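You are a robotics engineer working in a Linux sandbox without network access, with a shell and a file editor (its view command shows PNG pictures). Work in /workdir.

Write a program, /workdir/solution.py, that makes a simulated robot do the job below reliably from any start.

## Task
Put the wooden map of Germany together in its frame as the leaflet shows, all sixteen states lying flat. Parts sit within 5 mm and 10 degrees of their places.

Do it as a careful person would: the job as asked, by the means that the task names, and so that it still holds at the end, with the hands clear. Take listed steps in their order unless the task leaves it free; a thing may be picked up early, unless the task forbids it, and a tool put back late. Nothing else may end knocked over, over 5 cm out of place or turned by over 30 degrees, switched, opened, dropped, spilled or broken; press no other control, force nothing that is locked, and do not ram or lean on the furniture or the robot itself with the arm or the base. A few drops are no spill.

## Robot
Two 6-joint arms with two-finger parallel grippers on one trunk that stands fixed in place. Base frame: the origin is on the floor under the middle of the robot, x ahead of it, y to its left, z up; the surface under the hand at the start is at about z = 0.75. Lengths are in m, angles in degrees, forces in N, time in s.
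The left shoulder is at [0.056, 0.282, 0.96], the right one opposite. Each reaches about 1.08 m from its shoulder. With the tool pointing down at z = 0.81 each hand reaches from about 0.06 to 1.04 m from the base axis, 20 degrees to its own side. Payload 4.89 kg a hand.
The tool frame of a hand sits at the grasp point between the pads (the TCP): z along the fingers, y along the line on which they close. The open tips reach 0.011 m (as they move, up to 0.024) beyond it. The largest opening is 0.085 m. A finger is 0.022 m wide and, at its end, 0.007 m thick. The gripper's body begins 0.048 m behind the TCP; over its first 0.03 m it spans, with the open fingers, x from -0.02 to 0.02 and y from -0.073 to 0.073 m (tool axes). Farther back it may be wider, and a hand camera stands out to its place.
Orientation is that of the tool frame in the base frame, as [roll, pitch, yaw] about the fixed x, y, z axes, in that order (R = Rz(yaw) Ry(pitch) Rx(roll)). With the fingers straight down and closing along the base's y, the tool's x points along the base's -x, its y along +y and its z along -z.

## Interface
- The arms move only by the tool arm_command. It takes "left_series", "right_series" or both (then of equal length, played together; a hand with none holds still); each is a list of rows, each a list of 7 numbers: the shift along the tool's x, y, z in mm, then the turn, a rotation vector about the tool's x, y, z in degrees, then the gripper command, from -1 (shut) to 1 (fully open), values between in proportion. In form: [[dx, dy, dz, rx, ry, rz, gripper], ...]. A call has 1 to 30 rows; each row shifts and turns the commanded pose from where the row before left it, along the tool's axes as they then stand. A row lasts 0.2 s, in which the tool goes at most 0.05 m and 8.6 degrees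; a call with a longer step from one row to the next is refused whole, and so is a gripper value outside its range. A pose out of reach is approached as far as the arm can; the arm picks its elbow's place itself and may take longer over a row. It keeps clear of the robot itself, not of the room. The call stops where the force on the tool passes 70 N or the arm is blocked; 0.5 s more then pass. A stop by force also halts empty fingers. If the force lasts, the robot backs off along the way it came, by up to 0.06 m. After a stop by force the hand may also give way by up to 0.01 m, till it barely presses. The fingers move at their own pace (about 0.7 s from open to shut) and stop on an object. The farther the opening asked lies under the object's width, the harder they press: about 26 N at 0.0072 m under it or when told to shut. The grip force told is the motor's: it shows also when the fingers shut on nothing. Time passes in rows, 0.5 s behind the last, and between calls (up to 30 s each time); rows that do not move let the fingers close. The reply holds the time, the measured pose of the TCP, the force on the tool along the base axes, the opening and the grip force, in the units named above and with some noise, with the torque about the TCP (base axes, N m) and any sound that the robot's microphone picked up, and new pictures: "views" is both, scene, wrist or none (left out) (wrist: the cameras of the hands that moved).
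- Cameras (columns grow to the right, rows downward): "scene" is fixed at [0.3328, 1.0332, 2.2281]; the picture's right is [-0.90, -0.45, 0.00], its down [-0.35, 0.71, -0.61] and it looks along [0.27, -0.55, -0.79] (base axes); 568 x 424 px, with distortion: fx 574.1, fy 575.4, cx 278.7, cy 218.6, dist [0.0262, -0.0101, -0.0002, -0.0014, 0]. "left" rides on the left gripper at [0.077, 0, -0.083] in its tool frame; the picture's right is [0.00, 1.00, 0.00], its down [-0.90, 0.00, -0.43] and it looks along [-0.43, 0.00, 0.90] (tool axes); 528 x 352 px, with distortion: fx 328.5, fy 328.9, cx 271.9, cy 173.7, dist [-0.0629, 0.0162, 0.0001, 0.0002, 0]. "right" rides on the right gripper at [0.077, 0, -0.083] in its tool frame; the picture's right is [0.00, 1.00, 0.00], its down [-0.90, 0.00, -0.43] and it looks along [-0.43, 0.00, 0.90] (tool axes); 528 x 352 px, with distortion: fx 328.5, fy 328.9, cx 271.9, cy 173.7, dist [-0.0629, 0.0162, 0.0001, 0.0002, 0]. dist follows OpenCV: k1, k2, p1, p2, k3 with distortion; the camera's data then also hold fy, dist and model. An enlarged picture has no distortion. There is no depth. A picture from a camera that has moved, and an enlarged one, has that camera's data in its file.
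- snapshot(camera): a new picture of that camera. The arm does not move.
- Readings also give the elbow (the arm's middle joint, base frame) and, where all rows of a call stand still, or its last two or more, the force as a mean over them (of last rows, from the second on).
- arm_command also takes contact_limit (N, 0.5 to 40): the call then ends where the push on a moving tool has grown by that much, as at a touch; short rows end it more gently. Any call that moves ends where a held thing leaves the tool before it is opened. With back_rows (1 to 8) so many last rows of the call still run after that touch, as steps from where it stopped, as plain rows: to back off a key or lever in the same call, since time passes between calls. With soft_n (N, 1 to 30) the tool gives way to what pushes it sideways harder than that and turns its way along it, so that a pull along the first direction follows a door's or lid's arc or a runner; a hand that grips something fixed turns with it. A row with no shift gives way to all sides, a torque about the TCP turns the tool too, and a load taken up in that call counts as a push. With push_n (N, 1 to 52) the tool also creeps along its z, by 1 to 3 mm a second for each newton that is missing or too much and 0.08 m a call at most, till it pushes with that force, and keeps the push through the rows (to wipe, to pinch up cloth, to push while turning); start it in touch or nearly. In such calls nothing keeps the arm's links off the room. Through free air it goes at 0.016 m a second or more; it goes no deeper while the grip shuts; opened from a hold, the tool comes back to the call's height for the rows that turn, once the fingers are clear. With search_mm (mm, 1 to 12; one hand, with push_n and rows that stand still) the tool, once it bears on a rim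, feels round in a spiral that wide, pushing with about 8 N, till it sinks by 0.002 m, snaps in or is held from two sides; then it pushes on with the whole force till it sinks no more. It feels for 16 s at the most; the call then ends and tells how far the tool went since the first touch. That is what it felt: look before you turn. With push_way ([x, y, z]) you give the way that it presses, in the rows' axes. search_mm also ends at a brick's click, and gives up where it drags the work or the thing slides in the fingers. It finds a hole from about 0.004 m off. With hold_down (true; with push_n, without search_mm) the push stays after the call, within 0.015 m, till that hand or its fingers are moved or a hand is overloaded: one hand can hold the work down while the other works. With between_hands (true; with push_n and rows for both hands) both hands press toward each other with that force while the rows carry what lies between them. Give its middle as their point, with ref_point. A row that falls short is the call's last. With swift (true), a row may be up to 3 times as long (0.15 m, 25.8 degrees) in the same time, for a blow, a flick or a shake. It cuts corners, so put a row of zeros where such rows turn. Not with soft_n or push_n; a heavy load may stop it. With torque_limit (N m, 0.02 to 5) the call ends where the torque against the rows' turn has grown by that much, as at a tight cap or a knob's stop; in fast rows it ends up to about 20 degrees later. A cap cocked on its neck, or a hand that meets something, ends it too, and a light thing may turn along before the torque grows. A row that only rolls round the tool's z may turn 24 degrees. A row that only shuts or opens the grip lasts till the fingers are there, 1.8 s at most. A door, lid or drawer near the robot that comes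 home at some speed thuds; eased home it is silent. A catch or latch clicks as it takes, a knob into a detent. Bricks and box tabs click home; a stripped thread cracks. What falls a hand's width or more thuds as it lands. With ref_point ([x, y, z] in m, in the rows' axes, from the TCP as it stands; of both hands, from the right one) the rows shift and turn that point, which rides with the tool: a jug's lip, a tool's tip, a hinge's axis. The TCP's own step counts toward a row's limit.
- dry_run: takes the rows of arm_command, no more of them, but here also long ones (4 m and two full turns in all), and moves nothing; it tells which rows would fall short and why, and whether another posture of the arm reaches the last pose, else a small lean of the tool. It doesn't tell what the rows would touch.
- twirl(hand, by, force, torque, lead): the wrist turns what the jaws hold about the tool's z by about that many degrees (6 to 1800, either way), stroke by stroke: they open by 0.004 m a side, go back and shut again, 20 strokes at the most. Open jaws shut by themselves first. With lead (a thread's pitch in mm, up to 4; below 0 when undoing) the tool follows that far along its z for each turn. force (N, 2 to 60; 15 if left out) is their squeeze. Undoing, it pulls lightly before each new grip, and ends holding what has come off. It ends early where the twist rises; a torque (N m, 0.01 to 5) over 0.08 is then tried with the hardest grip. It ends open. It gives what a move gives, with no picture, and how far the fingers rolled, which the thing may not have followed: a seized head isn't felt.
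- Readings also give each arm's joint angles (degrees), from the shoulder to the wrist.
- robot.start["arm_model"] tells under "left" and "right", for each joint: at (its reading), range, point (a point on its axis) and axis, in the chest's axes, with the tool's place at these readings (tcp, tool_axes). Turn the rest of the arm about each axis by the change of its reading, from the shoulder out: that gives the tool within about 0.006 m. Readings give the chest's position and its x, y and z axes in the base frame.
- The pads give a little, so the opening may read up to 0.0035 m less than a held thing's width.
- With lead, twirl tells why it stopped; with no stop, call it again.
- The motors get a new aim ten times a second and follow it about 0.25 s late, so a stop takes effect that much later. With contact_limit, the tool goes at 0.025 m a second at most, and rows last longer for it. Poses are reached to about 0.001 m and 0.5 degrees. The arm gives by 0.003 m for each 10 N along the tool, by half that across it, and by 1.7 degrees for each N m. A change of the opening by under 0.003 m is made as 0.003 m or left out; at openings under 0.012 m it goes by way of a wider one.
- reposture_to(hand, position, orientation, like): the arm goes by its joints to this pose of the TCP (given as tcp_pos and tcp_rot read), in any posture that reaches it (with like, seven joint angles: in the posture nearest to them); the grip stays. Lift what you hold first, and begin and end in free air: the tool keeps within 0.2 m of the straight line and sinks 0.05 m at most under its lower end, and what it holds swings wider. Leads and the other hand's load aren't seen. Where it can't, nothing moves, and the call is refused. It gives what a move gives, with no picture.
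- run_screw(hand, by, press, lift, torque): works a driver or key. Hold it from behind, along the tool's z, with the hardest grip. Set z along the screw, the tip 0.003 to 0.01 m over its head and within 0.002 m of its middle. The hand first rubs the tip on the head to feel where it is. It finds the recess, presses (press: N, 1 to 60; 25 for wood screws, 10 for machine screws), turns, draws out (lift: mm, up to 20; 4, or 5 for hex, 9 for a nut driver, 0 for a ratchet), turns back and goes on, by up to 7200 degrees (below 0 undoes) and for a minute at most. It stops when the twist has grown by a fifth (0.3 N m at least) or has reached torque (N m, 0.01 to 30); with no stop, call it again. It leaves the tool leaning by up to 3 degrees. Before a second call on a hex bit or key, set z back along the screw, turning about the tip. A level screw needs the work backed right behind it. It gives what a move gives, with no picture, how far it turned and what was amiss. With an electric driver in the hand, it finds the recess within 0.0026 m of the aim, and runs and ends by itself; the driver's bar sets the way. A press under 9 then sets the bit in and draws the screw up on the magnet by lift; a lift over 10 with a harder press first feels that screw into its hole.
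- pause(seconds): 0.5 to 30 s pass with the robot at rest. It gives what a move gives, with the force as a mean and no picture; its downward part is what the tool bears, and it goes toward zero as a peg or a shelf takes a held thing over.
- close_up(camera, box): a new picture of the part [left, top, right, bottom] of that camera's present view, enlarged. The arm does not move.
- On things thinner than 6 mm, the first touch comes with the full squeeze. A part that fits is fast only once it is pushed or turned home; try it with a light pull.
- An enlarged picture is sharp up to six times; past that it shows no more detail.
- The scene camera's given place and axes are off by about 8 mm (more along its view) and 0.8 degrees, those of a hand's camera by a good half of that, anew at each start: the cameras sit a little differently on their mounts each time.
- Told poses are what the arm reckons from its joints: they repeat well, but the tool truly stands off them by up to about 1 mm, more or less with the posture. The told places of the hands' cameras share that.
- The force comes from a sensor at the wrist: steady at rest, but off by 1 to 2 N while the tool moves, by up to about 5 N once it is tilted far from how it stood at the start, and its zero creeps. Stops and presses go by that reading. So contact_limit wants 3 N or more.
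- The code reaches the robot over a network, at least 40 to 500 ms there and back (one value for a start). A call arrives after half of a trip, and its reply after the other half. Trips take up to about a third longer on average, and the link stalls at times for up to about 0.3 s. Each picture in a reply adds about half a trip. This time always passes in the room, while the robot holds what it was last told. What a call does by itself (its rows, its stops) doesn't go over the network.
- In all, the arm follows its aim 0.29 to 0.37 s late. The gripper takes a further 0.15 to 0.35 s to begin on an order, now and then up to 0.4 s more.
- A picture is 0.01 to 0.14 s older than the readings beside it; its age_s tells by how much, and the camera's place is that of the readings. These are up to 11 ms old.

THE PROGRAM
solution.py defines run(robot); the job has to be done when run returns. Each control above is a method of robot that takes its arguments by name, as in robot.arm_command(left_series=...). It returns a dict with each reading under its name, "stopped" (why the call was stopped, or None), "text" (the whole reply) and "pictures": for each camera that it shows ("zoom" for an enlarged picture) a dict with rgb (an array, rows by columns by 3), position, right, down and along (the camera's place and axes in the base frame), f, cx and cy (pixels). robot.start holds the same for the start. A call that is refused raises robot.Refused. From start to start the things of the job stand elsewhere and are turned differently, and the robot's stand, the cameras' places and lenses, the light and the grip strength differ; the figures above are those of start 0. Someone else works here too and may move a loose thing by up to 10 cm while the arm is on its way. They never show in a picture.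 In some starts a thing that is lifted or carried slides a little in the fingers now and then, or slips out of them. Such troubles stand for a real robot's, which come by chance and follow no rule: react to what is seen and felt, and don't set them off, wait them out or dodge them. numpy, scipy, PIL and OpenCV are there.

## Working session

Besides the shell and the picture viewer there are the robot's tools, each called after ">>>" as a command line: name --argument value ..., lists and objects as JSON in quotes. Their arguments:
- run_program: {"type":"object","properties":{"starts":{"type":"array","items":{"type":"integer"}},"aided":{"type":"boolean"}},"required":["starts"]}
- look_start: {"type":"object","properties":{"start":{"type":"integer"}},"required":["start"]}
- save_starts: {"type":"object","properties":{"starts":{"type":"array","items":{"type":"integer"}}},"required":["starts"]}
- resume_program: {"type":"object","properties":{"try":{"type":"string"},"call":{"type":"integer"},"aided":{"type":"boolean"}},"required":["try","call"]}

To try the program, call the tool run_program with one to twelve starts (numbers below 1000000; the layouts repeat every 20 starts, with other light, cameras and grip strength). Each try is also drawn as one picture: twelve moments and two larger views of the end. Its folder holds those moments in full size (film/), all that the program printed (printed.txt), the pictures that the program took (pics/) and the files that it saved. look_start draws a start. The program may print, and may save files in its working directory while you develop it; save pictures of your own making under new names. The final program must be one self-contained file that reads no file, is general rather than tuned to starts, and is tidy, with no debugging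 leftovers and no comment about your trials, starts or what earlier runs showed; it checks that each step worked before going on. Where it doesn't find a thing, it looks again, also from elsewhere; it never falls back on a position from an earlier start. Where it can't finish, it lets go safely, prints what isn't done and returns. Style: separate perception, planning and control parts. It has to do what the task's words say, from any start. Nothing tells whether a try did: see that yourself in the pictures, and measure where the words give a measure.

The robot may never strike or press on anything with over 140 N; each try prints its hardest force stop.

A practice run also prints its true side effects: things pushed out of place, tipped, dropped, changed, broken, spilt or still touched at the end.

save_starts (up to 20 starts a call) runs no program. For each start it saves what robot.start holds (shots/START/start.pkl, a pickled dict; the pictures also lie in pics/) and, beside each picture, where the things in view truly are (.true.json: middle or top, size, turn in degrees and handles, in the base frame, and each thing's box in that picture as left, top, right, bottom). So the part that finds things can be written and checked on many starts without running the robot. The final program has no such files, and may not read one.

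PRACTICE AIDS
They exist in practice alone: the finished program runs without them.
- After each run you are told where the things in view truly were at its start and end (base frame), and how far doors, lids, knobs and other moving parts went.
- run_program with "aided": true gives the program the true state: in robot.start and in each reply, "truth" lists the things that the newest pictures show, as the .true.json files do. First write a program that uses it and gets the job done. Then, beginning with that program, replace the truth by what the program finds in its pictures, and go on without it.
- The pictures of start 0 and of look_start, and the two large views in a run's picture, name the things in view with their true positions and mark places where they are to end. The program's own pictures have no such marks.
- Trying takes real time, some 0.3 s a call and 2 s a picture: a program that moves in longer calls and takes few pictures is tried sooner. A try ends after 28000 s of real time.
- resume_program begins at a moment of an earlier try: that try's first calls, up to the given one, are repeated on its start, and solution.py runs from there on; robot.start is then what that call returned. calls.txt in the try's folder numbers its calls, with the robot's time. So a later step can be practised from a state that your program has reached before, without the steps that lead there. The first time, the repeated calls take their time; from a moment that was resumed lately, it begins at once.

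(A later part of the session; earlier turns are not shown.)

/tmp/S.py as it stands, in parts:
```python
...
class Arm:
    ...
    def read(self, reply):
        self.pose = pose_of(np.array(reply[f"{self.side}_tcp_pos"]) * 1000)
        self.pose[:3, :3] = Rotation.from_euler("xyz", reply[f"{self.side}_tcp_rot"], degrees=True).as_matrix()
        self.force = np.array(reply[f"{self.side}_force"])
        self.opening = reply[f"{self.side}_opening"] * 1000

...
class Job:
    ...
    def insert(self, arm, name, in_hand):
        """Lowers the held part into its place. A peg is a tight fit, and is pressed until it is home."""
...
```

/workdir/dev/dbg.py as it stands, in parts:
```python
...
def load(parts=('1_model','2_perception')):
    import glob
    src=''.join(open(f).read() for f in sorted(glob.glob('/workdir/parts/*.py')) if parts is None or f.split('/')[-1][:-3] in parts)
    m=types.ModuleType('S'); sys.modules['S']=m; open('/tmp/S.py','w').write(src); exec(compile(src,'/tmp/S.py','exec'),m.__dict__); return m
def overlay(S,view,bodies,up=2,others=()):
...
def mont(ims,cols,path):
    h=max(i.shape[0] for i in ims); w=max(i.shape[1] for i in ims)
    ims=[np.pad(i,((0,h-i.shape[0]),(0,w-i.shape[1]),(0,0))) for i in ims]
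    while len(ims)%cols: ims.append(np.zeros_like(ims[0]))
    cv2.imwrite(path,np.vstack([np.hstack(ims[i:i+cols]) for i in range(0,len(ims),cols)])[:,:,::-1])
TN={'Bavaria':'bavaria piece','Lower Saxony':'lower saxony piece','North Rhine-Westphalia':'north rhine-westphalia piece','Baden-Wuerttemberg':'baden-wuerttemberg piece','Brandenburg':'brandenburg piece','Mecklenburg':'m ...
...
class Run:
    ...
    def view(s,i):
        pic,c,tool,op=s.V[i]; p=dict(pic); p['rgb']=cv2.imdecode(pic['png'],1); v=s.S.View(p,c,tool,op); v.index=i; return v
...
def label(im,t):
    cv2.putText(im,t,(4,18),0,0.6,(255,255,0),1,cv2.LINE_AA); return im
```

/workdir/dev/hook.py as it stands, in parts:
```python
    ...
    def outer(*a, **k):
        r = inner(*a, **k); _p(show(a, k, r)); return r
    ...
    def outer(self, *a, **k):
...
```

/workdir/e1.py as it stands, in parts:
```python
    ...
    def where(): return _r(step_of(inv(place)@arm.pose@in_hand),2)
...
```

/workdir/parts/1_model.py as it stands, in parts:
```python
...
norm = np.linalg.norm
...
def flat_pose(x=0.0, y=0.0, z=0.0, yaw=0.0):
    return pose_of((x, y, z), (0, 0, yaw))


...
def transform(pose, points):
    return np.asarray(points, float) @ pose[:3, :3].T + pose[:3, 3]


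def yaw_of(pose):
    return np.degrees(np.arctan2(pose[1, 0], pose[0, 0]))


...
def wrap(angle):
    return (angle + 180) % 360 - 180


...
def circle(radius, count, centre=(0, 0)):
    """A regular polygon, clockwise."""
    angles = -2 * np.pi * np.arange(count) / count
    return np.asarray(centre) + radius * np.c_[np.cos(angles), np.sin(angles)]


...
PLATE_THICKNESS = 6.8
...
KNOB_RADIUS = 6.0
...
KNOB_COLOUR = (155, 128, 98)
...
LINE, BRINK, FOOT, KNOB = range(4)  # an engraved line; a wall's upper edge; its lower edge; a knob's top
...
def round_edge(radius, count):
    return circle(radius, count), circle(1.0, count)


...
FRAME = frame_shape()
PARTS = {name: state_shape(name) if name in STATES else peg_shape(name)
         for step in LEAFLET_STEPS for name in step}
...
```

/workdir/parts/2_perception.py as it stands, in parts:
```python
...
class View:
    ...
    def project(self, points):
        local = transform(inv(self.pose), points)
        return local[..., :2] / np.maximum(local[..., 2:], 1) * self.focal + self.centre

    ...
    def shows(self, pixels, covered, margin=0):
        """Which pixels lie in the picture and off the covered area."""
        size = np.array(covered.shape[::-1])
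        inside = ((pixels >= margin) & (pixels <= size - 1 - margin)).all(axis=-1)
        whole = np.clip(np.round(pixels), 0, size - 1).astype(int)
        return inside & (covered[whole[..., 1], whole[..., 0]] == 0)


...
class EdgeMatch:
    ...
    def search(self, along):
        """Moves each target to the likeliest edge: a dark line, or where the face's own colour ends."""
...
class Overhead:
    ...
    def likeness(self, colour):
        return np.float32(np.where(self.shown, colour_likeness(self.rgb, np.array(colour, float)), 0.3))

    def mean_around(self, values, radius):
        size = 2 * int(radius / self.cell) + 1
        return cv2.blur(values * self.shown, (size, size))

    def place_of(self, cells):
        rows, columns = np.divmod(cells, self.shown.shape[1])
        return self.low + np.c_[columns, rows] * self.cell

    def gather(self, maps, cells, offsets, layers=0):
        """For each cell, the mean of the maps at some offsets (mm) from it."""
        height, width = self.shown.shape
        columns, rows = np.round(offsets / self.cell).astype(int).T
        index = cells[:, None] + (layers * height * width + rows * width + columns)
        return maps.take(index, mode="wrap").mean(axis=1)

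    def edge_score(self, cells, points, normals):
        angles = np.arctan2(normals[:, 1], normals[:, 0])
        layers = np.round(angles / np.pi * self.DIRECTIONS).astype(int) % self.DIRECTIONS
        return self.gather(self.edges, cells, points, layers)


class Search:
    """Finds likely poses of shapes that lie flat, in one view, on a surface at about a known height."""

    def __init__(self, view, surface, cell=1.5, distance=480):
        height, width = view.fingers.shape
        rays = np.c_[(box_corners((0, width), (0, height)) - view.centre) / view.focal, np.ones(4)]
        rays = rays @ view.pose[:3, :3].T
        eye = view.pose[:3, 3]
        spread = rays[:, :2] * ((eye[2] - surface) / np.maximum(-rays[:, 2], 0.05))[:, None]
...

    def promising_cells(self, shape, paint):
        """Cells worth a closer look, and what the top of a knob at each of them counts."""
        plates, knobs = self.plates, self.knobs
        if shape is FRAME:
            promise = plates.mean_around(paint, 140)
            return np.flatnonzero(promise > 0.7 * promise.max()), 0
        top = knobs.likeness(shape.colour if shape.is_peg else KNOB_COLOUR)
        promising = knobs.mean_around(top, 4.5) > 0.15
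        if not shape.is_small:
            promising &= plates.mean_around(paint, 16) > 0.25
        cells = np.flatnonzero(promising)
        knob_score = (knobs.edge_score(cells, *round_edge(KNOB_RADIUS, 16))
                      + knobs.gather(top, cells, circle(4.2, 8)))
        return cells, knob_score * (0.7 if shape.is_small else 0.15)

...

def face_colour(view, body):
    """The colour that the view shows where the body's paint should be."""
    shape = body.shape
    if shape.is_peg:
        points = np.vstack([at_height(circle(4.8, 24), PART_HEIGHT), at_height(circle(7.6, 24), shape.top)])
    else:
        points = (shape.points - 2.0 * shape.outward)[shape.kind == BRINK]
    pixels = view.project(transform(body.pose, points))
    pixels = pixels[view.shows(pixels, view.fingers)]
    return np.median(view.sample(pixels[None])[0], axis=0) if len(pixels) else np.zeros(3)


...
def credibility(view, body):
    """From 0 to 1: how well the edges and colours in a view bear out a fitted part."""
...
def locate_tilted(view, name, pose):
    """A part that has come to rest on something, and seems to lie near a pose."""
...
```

```bash
cd /workdir; for s in 201 204 207 208 209 212; do echo "#### $s"; awk '/DROP/{d=1;n=0;printf "\n%s", $0; next} d&&/TRUTH/{printf " |%s", $0; next} d&&/^recognise/{n++} d&&/^==/{printf "  views=%d next:%s",n,$2; d=0}' runs/013_start$s/dev.txt | sed 's/ piece//; s/TRUTH [a-z -]*//; s/row [0-9/]* hand \[[^]]*\]//' | cut -c1-170; done
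```

```text
#### 201

  DROP North Rhine-Westphalia  view 27 |   [0.739, -0.21, 0.766] yaw -86.0 tilt 0 [0.754, 0.778]  views=1 next:North
  DROP Saxony-Anhalt  view 37 |   [0.687, -0.035, 0.77] yaw -91.0 tilt 0 [0.758, 0.782]  views=1 next:Saxony-Anhalt
  DROP Brandenburg  view 44 |   [0.686, -0.015, 0.79] yaw -61.0 tilt 22 [0.759, 0.821]  views=21 next:Lower
  DROP Lower Saxony  view 67 |   [0.692, -0.057, 0.787] yaw -133.0 tilt 26 [0.745, 0.829]  views=21 next:Mecklenburg
  DROP Mecklenburg  view 89 |   [0.647, -0.247, 0.766] yaw -96.0 tilt 0 [0.754, 0.778]  views=1 next:Mecklenburg
  DROP Schleswig-Holstein  view 106 |   [0.782, 0.175, 0.772] yaw -121.0 tilt 3 [0.758, 0.787]  views=1 next:Schleswig-Holstein
  DROP Bavaria  view 194 |   [0.571, 0.135, 0.774] yaw -49.0 tilt 6 [0.753, 0.795]  views=1 next:Bavaria
  DROP Baden-Wuerttemberg  view 201 |   [0.688, 0.145, 0.773] yaw -127.0 tilt 7 [0.754, 0.792]  views=2 next:Baden-Wuerttemberg
  DROP Rhineland-Palatinate  view 216 |   [0.632, 0.173, 0.769] yaw -75.0 tilt 6 [0.753, 0.785]  views=1 next:Rhineland-Palatinate
  DROP Hesse  view 232 |   [0.671, 0.124, 0.775] yaw -78.0 tilt 6 [0.76, 0.791]  views=2 next:Hesse
  DROP Thuringia  view 245 |   [0.652, -0.019, 0.777] yaw -83.0 tilt 0 [0.765, 0.789]  views=1 next:Thuringia
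  DROP Saxony  view 287 |   [0.632, -0.233, 0.766] yaw -93.0 tilt 0 [0.754, 0.778]  views=1 next:Saxony
#### 204

  DROP North Rhine-Westphalia  view 24 |   [0.669, 0.046, 0.77] yaw -91.0 tilt 0 [0.758, 0.782]  views=1 next:North
  DROP Saxony-Anhalt  view 31 |   [0.846, -0.286, 0.769] yaw -159.0 tilt 11 [0.748, 0.789]  views=1 next:Saxony-Anhalt
  DROP Brandenburg  view 38 |   [0.627, 0.181, 0.772] yaw -116.0 tilt 4 [0.756, 0.789]  views=1 next:Brandenburg
  DROP Lower Saxony  view 45 |   [0.708, 0.017, 0.777] yaw -106.0 tilt 0 [0.765, 0.789]  views=1 next:Lower
  DROP Mecklenburg  view 70 |   [0.658, -0.225, 0.766] yaw -98.0 tilt 0 [0.754, 0.778]  views=1 next:Mecklenburg
  DROP Schleswig-Holstein  view 77 |   [0.784, 0.205, 0.773] yaw -78.0 tilt 0 [0.761, 0.785]  views=1 next:Schleswig-Holstein
  DROP Bavaria  view 84 |   [0.572, 0.038, 0.774] yaw -71.0 tilt 4 [0.758, 0.791]  views=1 next:Bavaria
  DROP Baden-Wuerttemberg  view 91 |   [0.586, 0.053, 0.776] yaw -94.0 tilt 2 [0.763, 0.79]  views=2 next:Baden-Wuerttemberg
  DROP Rhineland-Palatinate  view 106 |   [0.654, 0.325, 0.766] yaw -43.0 tilt 0 [0.754, 0.778]  views=1 next:Rhineland-Palatinate
  DROP Hesse  view 123 |   [0.744, 0.429, 0.77] yaw -84.0 tilt 9 [0.753, 0.786]  views=2 next:Hesse
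  DROP Thuringia  view 131 |   [0.691, -0.163, 0.772] yaw -117.0 tilt 18 [0.747, 0.796]  views=4 next:Thuringia
  DROP Saxony  view 148 |   [0.627, -0.271, 0.766] yaw -96.0 tilt 0 [0.754, 0.778]  views=1 next:Saxony
#### 207

  DROP North Rhine-Westphalia  view 20 |   [0.717, 0.001, 0.77] yaw -93.0 tilt 0 [0.758, 0.782]  views=1 next:North
  DROP Saxony-Anhalt  view 27 |   [0.711, 0.02, 0.77] yaw -89.0 tilt 0 [0.758, 0.782]  views=1 next:Brandenburg
  DROP Brandenburg  view 31 |   [0.579, 0.288, 0.785] yaw 122.0 tilt 17 [0.756, 0.814]  views=21 next:Lower
  DROP Lower Saxony  view 53 |   [0.628, -0.09, 0.774] yaw -134.0 tilt 6 [0.754, 0.793]  views=1 next:Lower
  DROP Mecklenburg  view 60 |   [0.74, -0.081, 0.775] yaw -89.0 tilt 6 [0.758, 0.791]  views=1 next:Mecklenburg
  DROP Schleswig-Holstein  view 67 |   [0.778, 0.222, 0.77] yaw -91.0 tilt 9 [0.754, 0.786]  views=1 next:Schleswig-Holstein
  DROP Baden-Wuerttemberg  view 112 |   [0.735, 0.23, 0.77] yaw -142.0 tilt 4 [0.754, 0.786]  views=2 next:Baden-Wuerttemberg
  DROP Rhineland-Palatinate  view 127 |   [0.664, 0.389, 0.766] yaw -44.0 tilt 0 [0.754, 0.778]  views=1 next:Rhineland-Palatinate
  DROP Hesse  view 134 |   [0.777, 0.424, 0.766] yaw -50.0 tilt 0 [0.754, 0.778]  views=1 next:Hesse
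  DROP Thuringia  view 141 |   [0.728, -0.207, 0.766] yaw -109.0 tilt 0 [0.754, 0.778]  views=1 next:Thuringia
  DROP Saxony  view 151 |   [0.67, -0.046, 0.775] yaw -95.0 tilt 0 [0.763, 0.787]  views=1 next:Saxony
#### 208

  DROP North Rhine-Westphalia  view 19 |   [0.754, -0.346, 0.782] yaw -99.0 tilt 26 [0.752, 0.812]  views=21 next:Saxony-Anhalt
  DROP Saxony-Anhalt  view 41 |   [0.772, -0.241, 0.769] yaw 4.0 tilt 4 [0.754, 0.784]  views=1 next:Saxony-Anhalt
  DROP Brandenburg  view 48 |   [0.572, 0.338, 0.766] yaw -152.0 tilt 0 [0.754, 0.778]  views=1 next:Brandenburg
  DROP Lower Saxony  view 55 |   [0.737, -0.018, 0.774] yaw -93.0 tilt 4 [0.757, 0.791]  views=1 next:Lower
  DROP Mecklenburg  view 67 |   [0.786, -0.103, 0.77] yaw -91.0 tilt 0 [0.758, 0.782]  views=1 next:Schleswig-Holstein
  DROP Schleswig-Holstein  view 71 |   [0.803, -0.036, 0.775] yaw -92.0 tilt 3 [0.761, 0.788]  views=1 next:Schleswig-Holstein
  DROP Bavaria  view 94 |   [0.593, -0.067, 0.77] yaw -93.0 tilt 0 [0.758, 0.782]  views=1 next:Baden-Wuerttemberg
  DROP Baden-Wuerttemberg  view 98 |   [0.65, 0.05, 0.775] yaw -116.0 tilt 7 [0.756, 0.793]  views=2 next:Baden-Wuerttemberg
  DROP Rhineland-Palatinate  view 113 |   [0.664, 0.285, 0.766] yaw -42.0 tilt 0 [0.754, 0.778]  views=1 next:Rhineland-Palatinate
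  DROP Hesse  view 120 |   [0.711, 0.151, 0.766] yaw -82.0 tilt 0 [0.754, 0.778]  views=1 next:Hesse
  DROP Thuringia  view 127 |   [0.706, -0.337, 0.766] yaw -106.0 tilt 0 [0.754, 0.778]  views=1 next:Thuringia
  DROP Saxony  view 135 |   [0.632, -0.341, 0.766] yaw -98.0 tilt 0 [0.754, 0.778]  views=1 next:Saxony
#### 209

  DROP North Rhine-Westphalia  view 30 |   [0.867, -0.41, 0.778] yaw -67.0 tilt 32 [0.736, 0.82]  views=21 next:Saxony-Anhalt
  DROP Saxony-Anhalt  view 52 |   [0.803, -0.141, 0.77] yaw -101.0 tilt 0 [0.758, 0.782]  views=1 next:Saxony-Anhalt
  DROP Brandenburg  view 59 |   [0.811, -0.163, 0.777] yaw -78.0 tilt 3 [0.762, 0.791]  views=1 next:Brandenburg
  DROP Lower Saxony  view 66 |   [0.824, -0.066, 0.776] yaw -87.0 tilt 2 [0.761, 0.791]  views=1 next:Lower
  DROP Mecklenburg  view 73 |   [0.77, -0.315, 0.766] yaw -93.0 tilt 0 [0.754, 0.778]  views=1 next:Mecklenburg
  DROP Schleswig-Holstein  view 80 |   [0.883, -0.043, 0.777] yaw -91.0 tilt 3 [0.763, 0.79]  views=2 next:Schleswig-Holstein
  DROP Bavaria  view 104 |   [0.683, -0.127, 0.773] yaw -86.0 tilt 4 [0.757, 0.789]  views=1 next:Bavaria
  DROP Baden-Wuerttemberg  view 113 |   [0.672, -0.069, 0.777] yaw -106.0 tilt 2 [0.763, 0.79]  views=1 next:Baden-Wuerttemberg
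  DROP Rhineland-Palatinate  view 127 |   [0.726, 0.016, 0.781] yaw -84.0 tilt 18 [0.755, 0.807]  views=21 next:Hesse
  DROP Hesse  view 150 |   [0.741, -0.06, 0.773] yaw -84.0 tilt 6 [0.756, 0.79]  views=1 next:Hesse
  DROP Thuringia  view 179 |   [0.76, -0.179, 0.776] yaw -136.0 tilt 2 [0.762, 0.79]  views=1 next:Thuringia
  DROP Saxony  view 186 |   [0.707, -0.493, 0.766] yaw -72.0 tilt 0 [0.754, 0.778]  views=1 next:Saxony
#### 212

  DROP North Rhine-Westphalia  view 25 |   [0.801, -0.082, 0.774] yaw -97.0 tilt 5 [0.757, 0.791]  views=1 next:North
  DROP Brandenburg  view 42 |   [0.673, 0.387, 0.766] yaw -151.0 tilt 0 [0.754, 0.778]  views=1 next:Brandenburg
  DROP Lower Saxony  view 52 |   [0.691, -0.189, 0.769] yaw -151.0 tilt 4 [0.752, 0.787]  views=1 next:Lower
  DROP Mecklenburg  view 59 |   [0.811, -0.126, 0.775] yaw -90.0 tilt 6 [0.758, 0.792]  views=1 next:Mecklenburg
  DROP Schleswig-Holstein  view 66 |   [0.866, 0.063, 0.776] yaw -89.0 tilt 2 [0.763, 0.79]  views=2 next:Schleswig-Holstein
  DROP Bavaria  view 74 |   [0.66, 0.008, 0.772] yaw -83.0 tilt 3 [0.756, 0.789]  views=1 next:Bavaria
  DROP Baden-Wuerttemberg  view 81 |   [0.692, 0.071, 0.776] yaw -95.0 tilt 2 [0.763, 0.79]  views=2 next:Baden-Wuerttemberg
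  DROP Rhineland-Palatinate  view 98 |   [0.719, 0.181, 0.769] yaw -71.0 tilt 7 [0.753, 0.786]  views=2 next:Rhineland-Palatinate
  DROP Hesse  view 108 |   [0.781, 0.237, 0.766] yaw -44.0 tilt 0 [0.754, 0.778]  views=21 next:Thuringia
  DROP Thuringia  view 137 |   [0.746, -0.058, 0.776] yaw -109.0 tilt 13 [0.755, 0.797]  views=1 next:Thuringia
  DROP Saxony  view 145 |   [0.731, -0.112, 0.775] yaw -84.0 tilt 0 [0.763, 0.787]  views=1 next:Saxony
```

```bash
cd /workdir && head -40 runs/013_start201/printed.txt | uniq -c; ls runs/013_start201 | head
```

```text
      1 North Rhine-Westphalia: dropped
      1 Saxony-Anhalt: the fingers missed the knob
      1 Saxony-Anhalt: dropped
      1 Brandenburg: dropped
      1 Lower Saxony: dropped
      1 Mecklenburg: dropped
      1 Mecklenburg: the frame is not where it was
      1 Schleswig-Holstein: dropped
      6 Brandenburg: it does not go in
      1 Lower Saxony: the arm fell short
      1 Bavaria: dropped
      1 Baden-Wuerttemberg: dropped
      1 Rhineland-Palatinate: dropped
      1 Rhineland-Palatinate: it does not lie flat in its place
      1 Hesse: dropped
      1 Thuringia: dropped
      3 Thuringia: it does not go in
      1 Saxony: dropped
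     10 Saxony: it does not go in
      1 Saxony: it does not lie flat in its place
      1 Bremen: the arm fell short
      1 Bremen: the frame is not where it was
      2 Bremen: it does not go in
calls.txt
dev.txt
film
film.png
log.pkl
pics
printed.txt
solution.py
```

```bash
cd /workdir && grep -n -m1 -A22 "== Berlin" runs/013_start208/dev.txt | cut -c1-200; grep -n -m1 -A12 "== Berlin" runs/013_start209/dev.txt | cut -c1-200;  grep -n -m1 -A12 "== Berlin" runs/013_start212/dev.txt | cut -c1-200; grep -A8 "DROP Hesse" runs/013_start212/dev.txt | cut -c1-200; for s in 208 209 212; do grep -m3 "lying.*Berlin" runs/013_start$s/dev.txt; done
```

```text
262:== Berlin left cost 2.3 tilt -0 heading 0->-2 direct True t=993.9 cpu=43
263-  [113] lying v141 Berlin sup 1.00/116 cred 1.00 at [690.1, 190.6, 753.9] 0.2 lean 0.0 moved [-0.1, -0.1, -0.0]
264-      sink 20.0 went [-0.1, -0.2, -20.6] left -0.6 F [0.5, 0.0, -0.1] op 25.9
265-  [114] held v142 Berlin sup 1.00/81 slid [-0.49, -0.62, 0.05] [0.0, -0.2, 0.0] off [1.1, 0.8, 37.9, -0.1, -0.4, 90.3]
266-     [115] register v142 frame 0.80/102 [0.5, -0.1, -0.6, -0.1, 0.0, -0.0] nb 0.8 0.5 0.9 1.0 1.0 1.0 1.0 1.0 1.0
267-  !! move: the arm fell short t=1017.9 at [732.0, -124.0, 821.0] op 12.0
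268-  !! insert: the arm fell short t=1017.9
269-  !! move: the arm fell short t=1020.6 at [732.0, -124.0, 821.0] op 12.0
270-  !! carry: the arm fell short t=1020.6
271-      sink 46.7 went [0.8, -0.1, 0.7] left 47.4 F [-0.3, 1.3, 2.0] op 12.0
272-recognise right v144 missing ['Berlin'] t=1036.6
273-  [116] lying v146 Berlin sup 0.54/112 cred 0.54 at [759.6, -131.3, 754.0] 0.0 lean 0.0 moved [2.5, -0.5, 0.5]
274-  [117] tilted v146 Berlin sup 0.64/116 cred 0.64 at [758.1, -134.2, 750.7] -1.0 lean 13.4
275-  [118] lying v147 Berlin sup 0.54/113 cred 0.54 at [764.4, -133.2, 754.0] -0.0 lean 0.0 moved [-0.4, -0.3, 0.3]
276-  [119] tilted v147 Berlin sup 0.64/118 cred 0.64 at [759.5, -128.3, 757.6] 1.3 lean 17.5
277-  [120] lying v148 Berlin sup 0.52/113 cred 0.52 at [755.7, -130.3, 763.0] 0.0 lean 0.0 moved [-0.3, -0.0, 2.4]
278-  [121] tilted v148 Berlin sup 0.68/115 cred 0.68 at [757.9, -134.8, 750.5] -3.4 lean 17.4
279-  [122] lying v149 Berlin sup 0.48/112 cred 0.48 at [758.3, -130.8, 763.0] 0.1 lean 0.0 moved [-4.7, 1.0, 0.8]
280-  [123] tilted v149 Berlin sup 0.64/116 cred 0.64 at [758.1, -130.6, 755.5] -0.1 lean 8.9
281-recognise right v145 missing ['Berlin'] t=1039.4
282-recognise right v150 missing ['Berlin'] t=1047.6
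283-  [124] lying v152 Berlin sup 0.51/114 cred 0.51 at [764.6, -130.1, 754.0] 0.0 lean 0.0 moved [-0.2, 0.4, 0.1]
284-  [125] tilted v152 Berlin sup 0.65/114 cred 0.65 at [761.5, -130.2, 757.8] -0.0 lean 6.7
341:== Berlin right cost 3.8 tilt -12 heading 40->13 direct True t=1370.2 cpu=73
342-  [130] lying v209 Berlin sup 1.00/117 cred 1.00 at [790.4, 141.1, 754.1] 0.0 lean 0.0 moved [0.8, 0.5, 0.1]
343-      sink 20.0 went [0.4, -0.2, -20.1] left -0.1 F [0.2, 1.2, 1.5] op 25.6
344-  [131] held v210 Berlin sup 0.99/101 slid [-0.33, 0.17, -0.12] [0.1, 0.3, -0.0] off [-0.5, -0.5, 38.9, -0.3, 0.1, 60.1]
345-     [132] register v210 frame 0.68/126 [0.4, -0.4, 0.4, -0.2, 0.1, -0.0] nb 0.8 0.5 1.0 0.9 0.9 1.0 1.0 0.9
346-  !! move: the arm fell short t=1390.0 at [822.0, -168.0, 815.0] op 12.1
347-  !! insert: the arm fell short t=1390.0
348-  !! move: the arm fell short t=1392.9 at [820.0, -169.0, 827.0] op 12.1
349-  !! carry: the arm fell short t=1392.9
350-      sink 52.3 went [0.3, 0.1, -10.8] left 41.5 F [1.0, 1.3, 1.5] op 12.1
351-  [133] lying v213 Berlin sup 0.49/115 cred 0.49 at [835.2, -169.0, 754.0] -0.0 lean 0.0 moved [-3.6, 0.3, 1.1]
352-  [134] tilted v213 Berlin sup 0.62/119 cred 0.62 at [834.9, -171.4, 758.6] 0.6 lean 28.7
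353-recognise right v212 missing ['Berlin'] t=1403.4
320:== Berlin left cost 2.7 tilt -6 heading -0->-0 direct True t=1062.3 cpu=63
321-  [151] lying v170 Berlin sup 0.36/118 cred 0.01 at [789.8, 242.7, 754.0] -0.0 lean 0.0 moved [0.2, 1.6, 0.0]
322-  !! take: it is not where it was t=1070.4
323-  [152] lying v172 Berlin sup 0.35/116 cred 0.35 at [781.7, 285.1, 754.0] -0.0 lean 0.0 moved [1.3, 3.2, 1.4]
324-  [153] tilted v172 Berlin sup 0.57/115 cred 0.57 at [782.6, 286.8, 753.0] 4.6 lean 14.7
325-recognise left v171 missing ['Berlin'] t=1072.7
326-  [154] lying v174 Berlin sup 0.45/114 cred 0.45 at [779.4, 285.5, 754.0] -0.0 lean 0.0 moved [0.7, 1.1, 0.8]
327-  [155] tilted v174 Berlin sup 0.52/113 cred 0.52 at [780.9, 287.1, 754.9] -2.0 lean 17.9
328-  [156] lying v175 Berlin sup 0.47/114 cred 0.47 at [791.4, 281.2, 754.0] -0.0 lean 0.0 moved [-0.5, -0.4, 1.5]
329-  [157] tilted v175 Berlin sup 0.53/119 cred 0.53 at [793.7, 279.8, 754.1] 5.4 lean 34.9
330-  [158] lying v176 Berlin sup 0.51/113 cred 0.51 at [791.2, 280.7, 758.0] -0.0 lean 0.0 moved [-0.0, 0.6, -3.0]
331-  [159] tilted v176 Berlin sup 0.49/115 cred 0.49 at [788.8, 279.7, 755.9] -0.3 lean 10.9
332-recognise left v173 missing ['Berlin'] t=1076.3
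  DROP Hesse row 5/11 hand [762.0, 111.0, 831.0] view 108
   TRUTH hesse piece [0.781, 0.237, 0.766] yaw -44.0 tilt 0 [0.754, 0.778]
recognise left v108 missing ['Hesse'] t=713.7
recognise left v109 missing ['Hesse'] t=716.5
  [115] lying v111 Hesse sup 0.84/134 cred 0.84 at [730.7, 36.5, 750.7] -90.4 lean 0.1 moved [2.3, -0.5, -5.2]
  [116] tilted v111 Hesse sup 0.52/159 cred 0.52 at [728.9, 33.4, 758.0] -92.1 lean 29.9
  [117] lying v112 Hesse sup 0.89/134 cred 0.89 at [730.9, 36.3, 750.2] -90.4 lean 0.0 moved [-3.7, 0.4, -2.2]
  [118] lying v113 Hesse sup 0.79/133 cred 0.79 at [730.2, 36.7, 751.8] -90.4 lean 0.3 moved [3.6, -0.6, -9.7]
  [119] tilted v113 Hesse sup 0.45/167 cred 0.45 at [726.8, 42.1, 750.6] -97.0 lean 31.6
  [2] lying v9 Berlin sup 0.95/113 cred 0.95 at [690.2, 190.6, 754.0] 0.1 lean 0.0 moved [-0.1, -0.1, 0.4]
  [113] lying v141 Berlin sup 1.00/116 cred 1.00 at [690.1, 190.6, 753.9] 0.2 lean 0.0 moved [-0.1, -0.1, -0.0]
  [116] lying v146 Berlin sup 0.54/112 cred 0.54 at [759.6, -131.3, 754.0] 0.0 lean 0.0 moved [2.5, -0.5, 0.5]
  [2] lying v9 Berlin sup 0.97/115 cred 0.97 at [789.6, 140.7, 754.0] 0.0 lean 0.0 moved [-0.0, -0.0, 0.1]
  [130] lying v209 Berlin sup 1.00/117 cred 1.00 at [790.4, 141.1, 754.1] 0.0 lean 0.0 moved [0.8, 0.5, 0.1]
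  [133] lying v213 Berlin sup 0.49/115 cred 0.49 at [835.2, -169.0, 754.0] -0.0 lean 0.0 moved [-3.6, 0.3, 1.1]
  [4] lying v11 Berlin sup 0.99/115 cred 0.99 at [789.6, 241.1, 754.0] -0.0 lean 0.0 moved [-0.2, 0.0, 0.7]
  [151] lying v170 Berlin sup 0.36/118 cred 0.01 at [789.8, 242.7, 754.0] -0.0 lean 0.0 moved [0.2, 1.6, 0.0]
  [152] lying v172 Berlin sup 0.35/116 cred 0.35 at [781.7, 285.1, 754.0] -0.0 lean 0.0 moved [1.3, 3.2, 1.4]
```

```bash
cd /workdir && cat > mv.py <<'EOF'
import sys; sys.path.insert(0,'dev')
from dbg import *
# mv.py cols run:view ...
S=load(None); Rs={}; ims=[]
for a in sys.argv[2:]:
    run,v=a.split(':')
    if run not in Rs: Rs[run]=Run(S,run)
    ims.append(label(Rs[run].view(int(v)).rgb.astype('u1').copy(),a))
mont(ims,int(sys.argv[1]),'v/a.png')
EOF
python3 mv.py 3 013_start208:{142,143,144,145} 013_start209:{210,212} 013_start212:{108,109,110,170,171,172}
```

```text
(no output)
```

View /workdir/v/a.png

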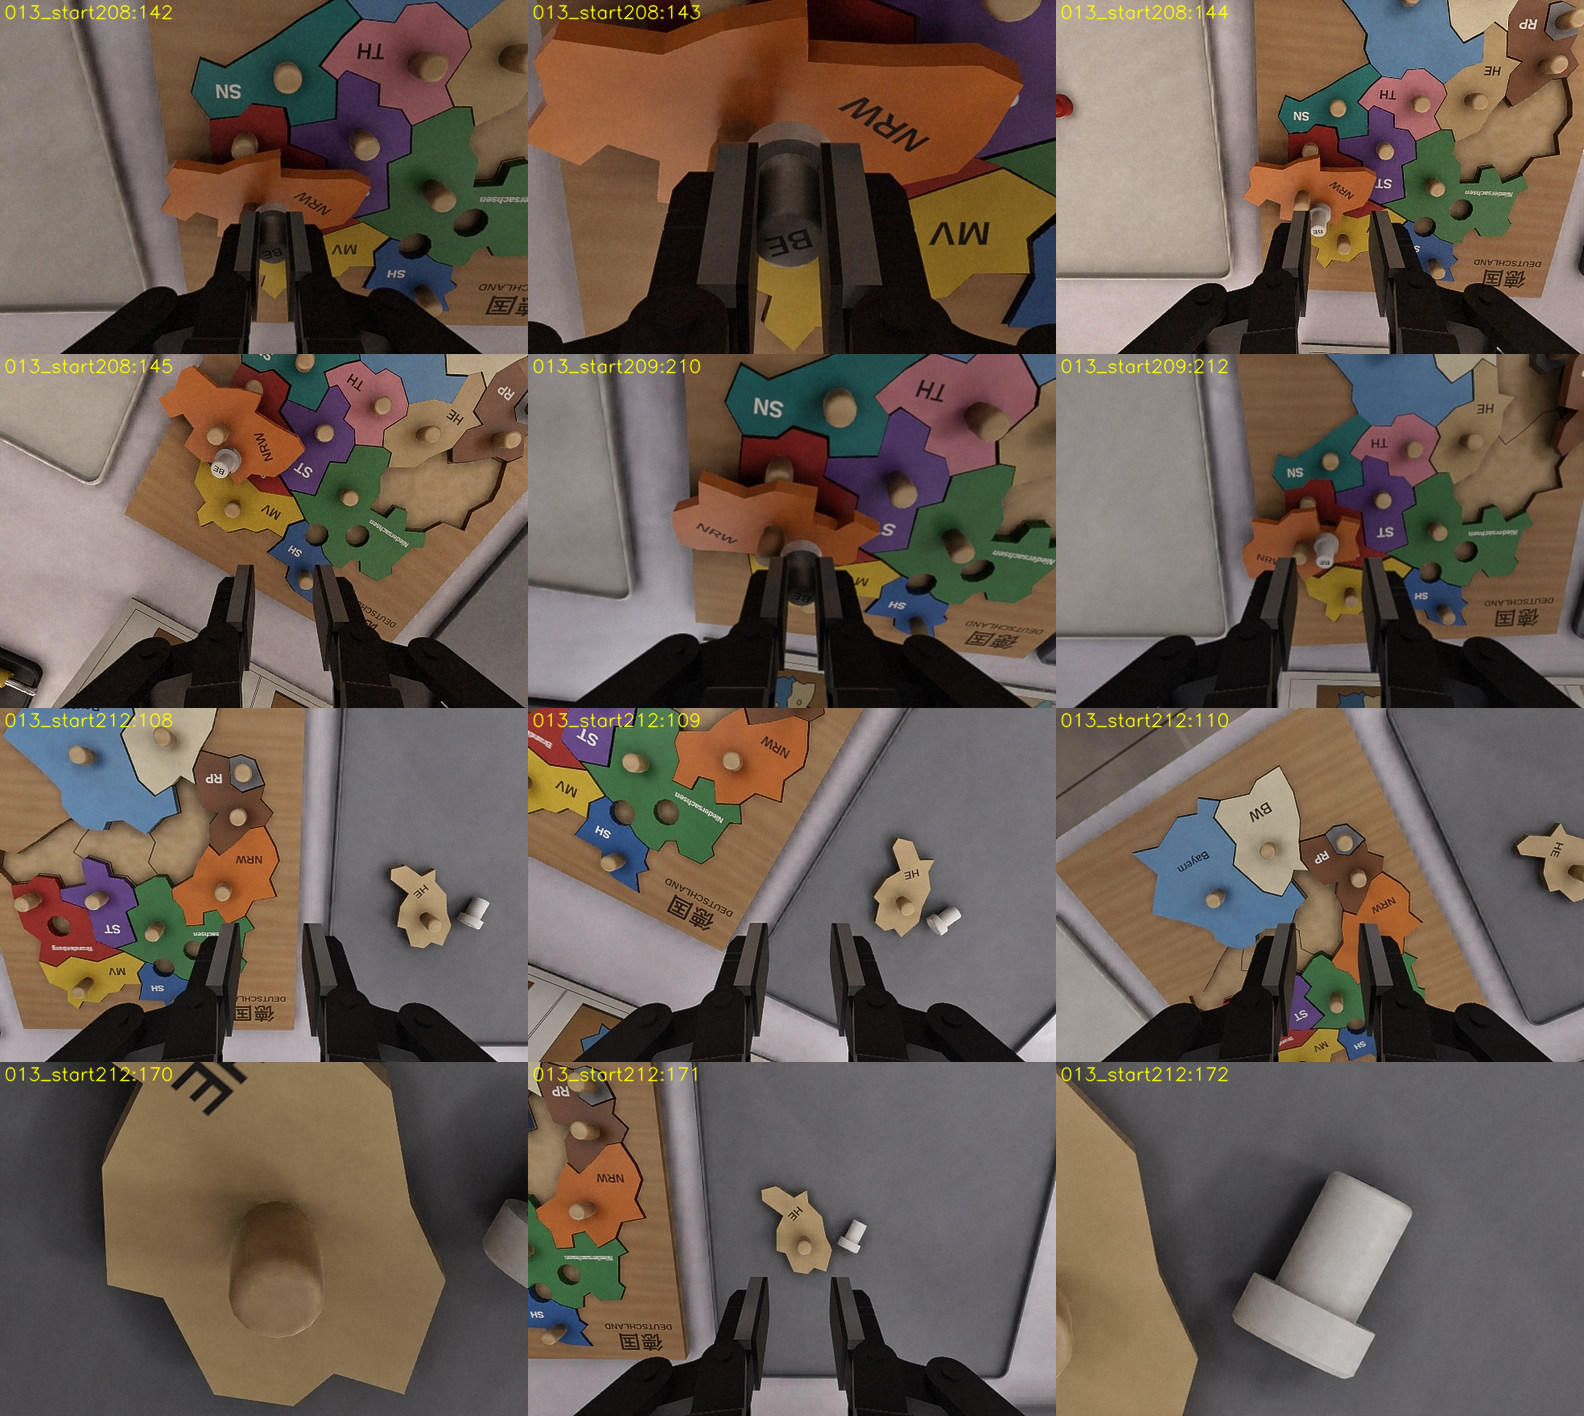

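```bash
cd /workdir && grep -n "^==\|!!\|DROP\|check" runs/013_start201/dev.txt | grep -v "!! move\|!! follow: stopped.*push" | cut -c1-150 | awk 'NR<=100'; grep -n -i "force" runs/013_start201/dev.txt | head -5 | cut -c1-250
```

```text
20:== North Rhine-Westphalia right cost 1.2 tilt -0 heading 42->41 direct True t=78.2 cpu=9
23:  DROP North Rhine-Westphalia row 4/13 hand [720.0, -119.0, 830.0] view 27
27:== North Rhine-Westphalia right cost 1.3 tilt -0 heading -36->-39 direct True t=107.0 cpu=10
37:  [19] check v32 North Rhin sup 1.00/168 off [0.4, -0.3, 0.2, 0.1, -0.3, 0.3]
38:== Saxony-Anhalt right cost 1.7 tilt -0 heading -22->-89 direct True t=135.7 cpu=10
41:  !! take: the fingers missed the knob t=149.1
44:== Saxony-Anhalt right cost 1.8 tilt -0 heading 59->-9 direct True t=157.7 cpu=11
47:  DROP Saxony-Anhalt row 12/13 hand [685.0, -33.0, 831.0] view 37
51:== Saxony-Anhalt left cost 1.3 tilt -0 heading -91->-89 direct True t=185.9 cpu=11
61:  [30] check v42 Saxony-Anh sup 1.00/166 off [0.4, 0.3, -0.2, -0.3, -0.0, -0.4]
62:== Brandenburg left cost 2.4 tilt -0 heading -105->-38 direct True t=219.2 cpu=12
65:  DROP Brandenburg row 11/14 hand [687.0, -89.0, 830.0] view 44
90:== Lower Saxony left cost 1.3 tilt -0 heading -145->-38 direct True t=370.8 cpu=23
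93:  DROP Lower Saxony row 9/15 hand [688.0, -22.0, 831.0] view 67
116:== Mecklenburg right cost 1.0 tilt -0 heading -26->-18 direct True t=548.4 cpu=32
119:  DROP Mecklenburg row 4/11 hand [703.0, -157.0, 830.0] view 89
123:== Mecklenburg right cost 1.3 tilt -0 heading 34->42 direct True t=575.8 cpu=33
129:  !! register: the frame is not where it was t=593.8
130:  !! sight: the frame is not where it was t=593.8
131:  !! insert: the frame is not where it was t=593.8
135:== Mecklenburg left cost 2.2 tilt -6 heading -87->-79 direct True t=618.0 cpu=34
161:  [56] check v104 Mecklenbur sup 1.00/175 off [-0.3, -0.4, -0.2, -0.2, -0.2, -0.2]
162:== Schleswig-Holstein left cost 1.4 tilt -0 heading -4->22 direct True t=684.6 cpu=38
165:  DROP Schleswig-Holstein row 3/9 hand [776.0, 95.0, 830.0] view 106
169:== Schleswig-Holstein left cost 1.6 tilt -0 heading -81->-48 direct True t=713.2 cpu=39
179:  [65] check v111 Schleswig- sup 1.00/105 off [-0.3, -0.6, 1.4, 0.6, 0.8, 0.2]
183:== Brandenburg left cost 1.3 tilt -0 heading -101->-128 direct True t=753.3 cpu=41
208:  !! insert: it does not go in t=827.2
212:== Brandenburg right cost 2.7 tilt -6 heading 76->52 direct True t=848.3 cpu=50
237:  !! insert: it does not go in t=910.1
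241:== Brandenburg left cost 3.2 tilt -0 heading -132->-159 direct True t=929.4 cpu=55
266:  !! insert: it does not go in t=998.7
270:== Brandenburg right cost 3.3 tilt -0 heading 34->12 direct True t=1022.6 cpu=59
295:  !! insert: it does not go in t=1077.8
299:== Brandenburg left cost 3.8 tilt -0 heading -97->-119 direct True t=1095.0 cpu=61
324:  !! insert: it does not go in t=1173.8
329:== Brandenburg right cost 4.5 tilt -0 heading 89->72 direct True t=1195.2 cpu=63
354:  !! insert: it does not go in t=1240.7
361:== Lower Saxony right cost 2.2 tilt -0 heading -20->51 direct True t=1264.7 cpu=66
367:  !! insert: the arm fell short t=1284.2
369:  !! carry: the arm fell short t=1287.5
392:== Bavaria right cost 0.9 tilt -0 heading 48->-19 direct True t=1437.6 cpu=76
395:  DROP Bavaria row 3/10 hand [576.0, 65.0, 831.0] view 194
400:== Bavaria right cost 1.5 tilt -0 heading 101->61 direct True t=1467.6 cpu=78
410:  [167] check v199 Bavaria sup 1.00/274 off [-0.4, 0.3, -0.1, 0.1, 0.4, -0.3]
411:== Baden-Wuerttemberg left cost 1.0 tilt -0 heading -40->31 direct True t=1505.1 cpu=78
414:  DROP Baden-Wuerttemberg row 3/10 hand [638.0, 94.0, 830.0] view 201
420:== Baden-Wuerttemberg left cost 1.6 tilt -0 heading -97->-59 direct True t=1537.8 cpu=81
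430:  [177] check v207 Baden-Wuer sup 0.99/156 off [-0.4, 0.1, 0.6, -0.3, 0.6, 0.4]
431:== Saarland left cost 2.6 tilt -0 heading 17->2 direct True t=1570.9 cpu=81
441:  [184] check v213 Saarland sup 0.93/202 off [-0.5, -0.3, 0.4, 0.4, 0.9, -0.8]
442:== Rhineland-Palatinate left cost 1.2 tilt -0 heading 27->-28 direct True t=1605.7 cpu=82
445:  DROP Rhineland-Palatinate row 5/10 hand [620.0, 113.0, 830.0] view 216
450:== Rhineland-Palatinate right cost 2.2 tilt -0 heading 95->82 direct True t=1633.0 cpu=84
472:  [200] check v224 Rhineland- sup 0.97/145 off [2.3, -1.2, 1.4, -6.0, -4.4, -1.9]
473:  !! check: it does not lie flat in its place t=1690.8
475:  [202] check v225 Rhineland- sup 0.98/125 off [2.4, -1.1, 1.4, -6.4, -3.2, -1.3]
476:  !! check: it does not lie flat in its place t=1700.6
478:  [204] check v226 Rhineland- sup 0.70/115 off [2.0, -1.3, 3.4, -5.2, -3.5, -1.0]
479:  !! check: it does not lie flat in its place t=1704.3
480:== Rhineland-Palatinate right cost 3.1 tilt -0 heading 0->2 direct True t=1704.3 cpu=85
490:  [211] check v230 Rhineland- sup 0.85/124 off [1.2, -1.3, 0.6, 1.1, -0.4, -0.6]
491:== Hesse left cost 1.1 tilt -0 heading 78->31 direct True t=1738.1 cpu=86
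494:  DROP Hesse row 7/11 hand [643.0, 30.0, 830.0] view 232
510:== Hesse left cost 1.1 tilt -0 heading -67->-79 direct True t=1777.9 cpu=94
520:  [231] check v243 Hesse sup 1.00/131 off [0.5, -0.3, 0.1, 1.7, 0.5, 0.8]
521:== Thuringia right cost 1.4 tilt -0 heading 24->42 direct True t=1807.7 cpu=95
524:  DROP Thuringia row 7/9 hand [646.0, -12.0, 831.0] view 245
528:== Thuringia right cost 1.6 tilt -0 heading 107->102 direct True t=1841.1 cpu=95
553:  !! insert: it does not go in t=1901.4
558:  [249] check v256 Thuringia sup 0.39/127 off [1.4, -0.7, -1.6, -2.9, 2.7, 0.6]
559:  !! check: it does not lie flat in its place t=1923.3
561:  [251] check v257 Thuringia sup 0.38/131 off [2.2, -0.5, -1.1, 0.4, 0.6, -0.1]
562:  !! check: it does not lie flat in its place t=1927.0
563:== Thuringia left cost 1.8 tilt -0 heading -72->-79 direct True t=1927.0 cpu=98
588:  !! insert: it does not go in t=1984.1
594:  [268] check v267 Thuringia sup 0.35/121 off [-0.3, 0.0, -0.6, -1.0, 1.9, -0.7]
595:  !! check: it does not lie flat in its place t=2009.7
597:  [270] check v268 Thuringia sup 0.41/128 off [-0.3, 0.3, 0.1, 0.3, -0.4, -1.8]
598:  !! check: it does not lie flat in its place t=2013.5
599:== Thuringia left cost 2.8 tilt -0 heading -34->-39 direct True t=2013.5 cpu=101
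624:  !! insert: it does not go in t=2080.2
630:  [287] check v278 Thuringia sup 0.56/123 off [0.5, -1.8, 0.3, -1.9, 1.6, 0.5]
631:  !! check: it does not lie flat in its place t=2107.6
633:  [289] check v279 Thuringia sup 0.42/127 off [-0.2, -0.7, -0.4, 3.7, -2.5, 0.1]
634:  !! check: it does not lie flat in its place t=2111.4
635:== Thuringia right cost 3.2 tilt -0 heading 139->131 direct True t=2111.4 cpu=106
653:  [300] check v285 Thuringia sup 1.00/131 off [0.2, 0.3, -0.2, -0.2, 0.0, -0.4]
654:== Saxony right cost 1.3 tilt -0 heading 11->22 direct True t=2158.6 cpu=108
657:  DROP Saxony row 3/9 hand [646.0, -148.0, 830.0] view 287
661:== Saxony left cost 1.6 tilt -0 heading -63->-58 direct True t=2186.9 cpu=108
686:  !! insert: it does not go in t=2248.7
690:== Saxony right cost 1.6 tilt -0 heading 58->62 direct True t=2272.0 cpu=111
715:  !! insert: it does not go in t=2325.7
719:== Saxony left cost 2.2 tilt -0 heading -103->-99 direct True t=2345.3 cpu=114
744:  !! insert: it does not go in t=2410.3
748:== Saxony right cost 2.4 tilt -0 heading 117->122 direct True t=2433.5 cpu=118
773:  !! insert: it does not go in t=2492.9
777:== Saxony right cost 3.1 tilt -0 heading -23->-18 direct True t=2513.8 cpu=120
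802:  !! insert: it does not go in t=2569.5
2117:  !! follow: stopped in row 1 (left hand): the force on the tool passed its limit at 70 N (the readings are from after the stop); the commanded pose is now the mea t=6388.3 at [997.0, 654.0, 825.0] op 32.9
```

```bash
cd /workdir && python3 - <<'EOF'
p='parts/2_perception.py'; s=open(p).read()
a=s.index('    def promising_cells'); b=s.index('def face_colour')
s=s[:a]+'''    def promising_cells(self, shape, paint, allowed, by_knob):
        """Cells worth a closer look, and what the top of a knob at each of them counts."""
        plates, knobs = self.plates, self.knobs
        painted = plates.mean_around(paint, 140 if shape is FRAME else min(16, shape.radius / 2))
        if not by_knob:
            cells = np.flatnonzero(painted > (0.7 if shape is FRAME else 0.5) * painted.max())
            return cells[allowed(plates.place_of(cells))], 0
        top = knobs.likeness(shape.colour if shape.is_peg else KNOB_COLOUR)
        cells = np.flatnonzero((knobs.mean_around(top, 4.5) > 0.15) & (shape.is_small | (painted > 0.25)))
        cells = cells[allowed(plates.place_of(cells))]
        score = knobs.edge_score(cells, *round_edge(KNOB_RADIUS, 16)) + knobs.gather(top, cells, circle(4.2, 8))
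        kept = np.argsort(-score)[:1200]
        return cells[kept], score[kept] * (0.7 if shape.is_small else 0.15)

    def poses(self, shape, allowed=anywhere, leaning=False, count=3):
        """The likeliest poses, best first; allowed tells for an array of places which may be taken.

        What leans looks foreshortened, and its knob is off its place.
        """
        plates = self.plates
        paint = plates.likeness(shape.colour)
        cells, knob_score = self.promising_cells(shape, paint, allowed, by_knob=shape is not FRAME and not leaning)
        if len(cells) == 0:
            return []
        dots = np.flatnonzero(shape.kind == BRINK)
        dots = dots[::max(1, len(dots) // (120 if shape is FRAME else 50))]
        turns = 1 if shape.is_peg else int(2 * np.pi * shape.radius / (1.8 * plates.cell))
        best, best_yaw = np.full(len(cells), -1.0), np.zeros(len(cells))
        for yaw, squash in product(np.arange(turns) * 360 / turns, SQUASHES if leaning else SQUASHES[:1]):
            turn = flat_pose(yaw=yaw)[:2, :2].T
            points, normals = shape.points[dots, :2] @ turn @ squash, shape.outward[dots, :2] @ turn
            score = (plates.edge_score(cells, points, normals)
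                     + 0.6 * plates.gather(paint, cells, (points - 1.3 * plates.cell * normals)[::2])
                     - 0.3 * plates.gather(paint, cells, (points + 2.5 * plates.cell * normals)[::2]))
            best_yaw = np.where(score > best, yaw, best_yaw)
            best = np.maximum(score, best)
        best += knob_score

        places, found = plates.place_of(cells), []
        z = self.surface + PLATE_THICKNESS - shape.top
        while len(found) < count and best.max() > 0.55:
            top = best.argmax()
            found.append(flat_pose(*places[top], z, best_yaw[top]))
            self.scores = getattr(self, "scores", []) + [best[top]]
            best[norm(places - places[top], axis=1) < (15 if leaning else 5)] = -1
        return found


'''+s[b:]
s=s.replace('''class Search:''','''def anywhere(places):
    return np.ones(len(places), bool)


SQUASHES = [np.eye(2)] + [np.eye(2) - loss * np.outer(way, way)
                          for loss in (0.1, 0.2, 0.3) for way in circle(1.0, 12)[:6]]


class Search:''')
open(p,'w').write(s)
EOF
cat > t23.py <<'EOF'
import sys,time,glob,re; sys.path.insert(0,'dev')
from dbg import *
S=load(None); r=lambda x,n=1: np.round(x,n).tolist()
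def cases(prefix='013'):
    for f in sorted(glob.glob(f'runs/{prefix}_*/dev.txt')):
        L=open(f).read().split('\n')
        for i,l in enumerate(L):
            m=re.match(r'  DROP (.*) row .* view (\d+)',l)
            if not m: continue
            t=[x for x in L[i+1:i+3] if 'TRUTH' in x and TN.get(m[1],'?') in x]
            if not t: continue
            c=np.array(eval(re.search(r'\[.*?\]',t[0])[0]))*1000; yaw,tilt=map(float,re.search(r'yaw (\S+) tilt (\S+)',t[0]).groups())
            vs=[]
            for x in L[i+1:]:
                if x.startswith('=='): break
                if x.startswith('recognise'): vs.append(int(re.search(r' v(\d+)',x)[1]))
            yield f.split('/')[1],m[1],c,yaw,tilt,vs[:7]
if __name__=='__main__':
  Rs={}; ims=[]
  for run,n,c,yaw,tilt,vs in cases():
    if tilt<int(sys.argv[1]): continue
    if run not in Rs: Rs={run:Run(S,run)}
    sh=S.PARTS[n]; mid=np.r_[(sh.outline.max(0)+sh.outline.min(0))/2,12]; out=[]
    for vi in vs:
        v=Rs[run].view(vi); px=v.project(c[None])
        if not v.shows(px,v.fingers,20)[0]: out.append('--'); continue
        t=time.time(); se=S.Search(v,768,cell=2.5); ps=se.poses(sh,leaning=True); t1=time.time()-t; o=''
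        for p,sc in zip(ps,getattr(se,'scores',[])):
            b=S.locate_tilted(v,n,p); cr=S.credibility(v,b); ok=S.norm(S.transform(b.pose,mid)-c)<7 and abs(S.wrap(S.yaw_of(b.pose)-yaw))<12
            near=S.norm((S.transform(p,mid)-c)[:2])<20 and abs(S.wrap(S.yaw_of(p)-yaw))<25
            o+=f"{'N' if near else ''}{'Y' if ok else '-'}{sc:.2f}/{cr:.2f} "
            if p is ps[0]: ims.append(label(overlay(S,v,[b],1),f'{run[-3:]} v{vi} {cr:.2f}'))
            if ok and cr>0.8: break
        out.append(o+f'({t1:.0f}s)')
    print(run[-3:],n[:10],tilt,' | '.join(out),flush=True)
  pickle.dump(ims,open('/tmp/ims.pkl','wb'))
EOF
time python3 t23.py 11
```

```text
201 Brandenbur 22.0 NY1.09/0.98 (1s) | NY1.17/0.94 (1s) | NY1.04/0.48 N-0.79/0.47 -0.77/0.42 (1s) | -- | NY0.84/0.93 (1s) | N-0.82/0.57 -0.72/0.51 -0.70/0.41 (1s) | NY1.19/0.91 (1s)
201 Lower Saxo 26.0 NY1.08/0.85 (1s) | NY1.03/0.76 N-0.75/0.44 N-0.72/0.45 (1s) | -- | NY1.24/0.83 (1s) | NY1.08/0.92 (1s) | -- | NY1.21/0.47 -0.72/0.32 NY0.72/0.34 (1s)
204 Saxony-Anh 11.0 NY0.77/0.97 (0s)
204 Thuringia 18.0 NY0.99/0.93 (0s) | NY1.16/0.93 (0s) | -0.81/0.66 NY0.80/0.93 (0s) | NY1.23/0.91 (0s)
207 Brandenbur 17.0 NY1.34/0.98 (0s) | NY1.33/0.84 (1s) | NY1.16/0.90 (0s) | NY1.26/0.96 (1s) | N-0.91/0.36 -0.85/0.50 N-0.82/0.18 (0s) | -- | --
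208 North Rhin 26.0 NY1.10/0.94 (1s) | NY0.98/0.98 (1s) | NY0.69/0.91 (1s) | NY1.23/0.97 (1s) | NY0.98/0.68 -0.75/0.39 -0.65/0.44 (1s) | -- | --
209 North Rhin 32.0 NY0.81/0.70 -0.63/0.39 -0.59/0.40 (1s) | NY1.03/0.56 -0.69/0.47 -0.66/0.38 (1s) | NY0.81/0.96 (1s) | NY0.95/0.97 (1s) | NY0.97/0.84 (1s) | -- | --
209 Rhineland- 18.0 NY1.00/0.94 (2s) | NY1.00/0.92 (1s) | NY1.14/0.92 (1s) | NY1.09/0.96 (2s) | -- | NY1.14/0.98 (1s) | NY1.06/0.95 (2s)
212 Thuringia 13.0 NY1.14/0.92 (0s)
real	1m18.584s
user	1m17.492s
sys	0m0.640s
```

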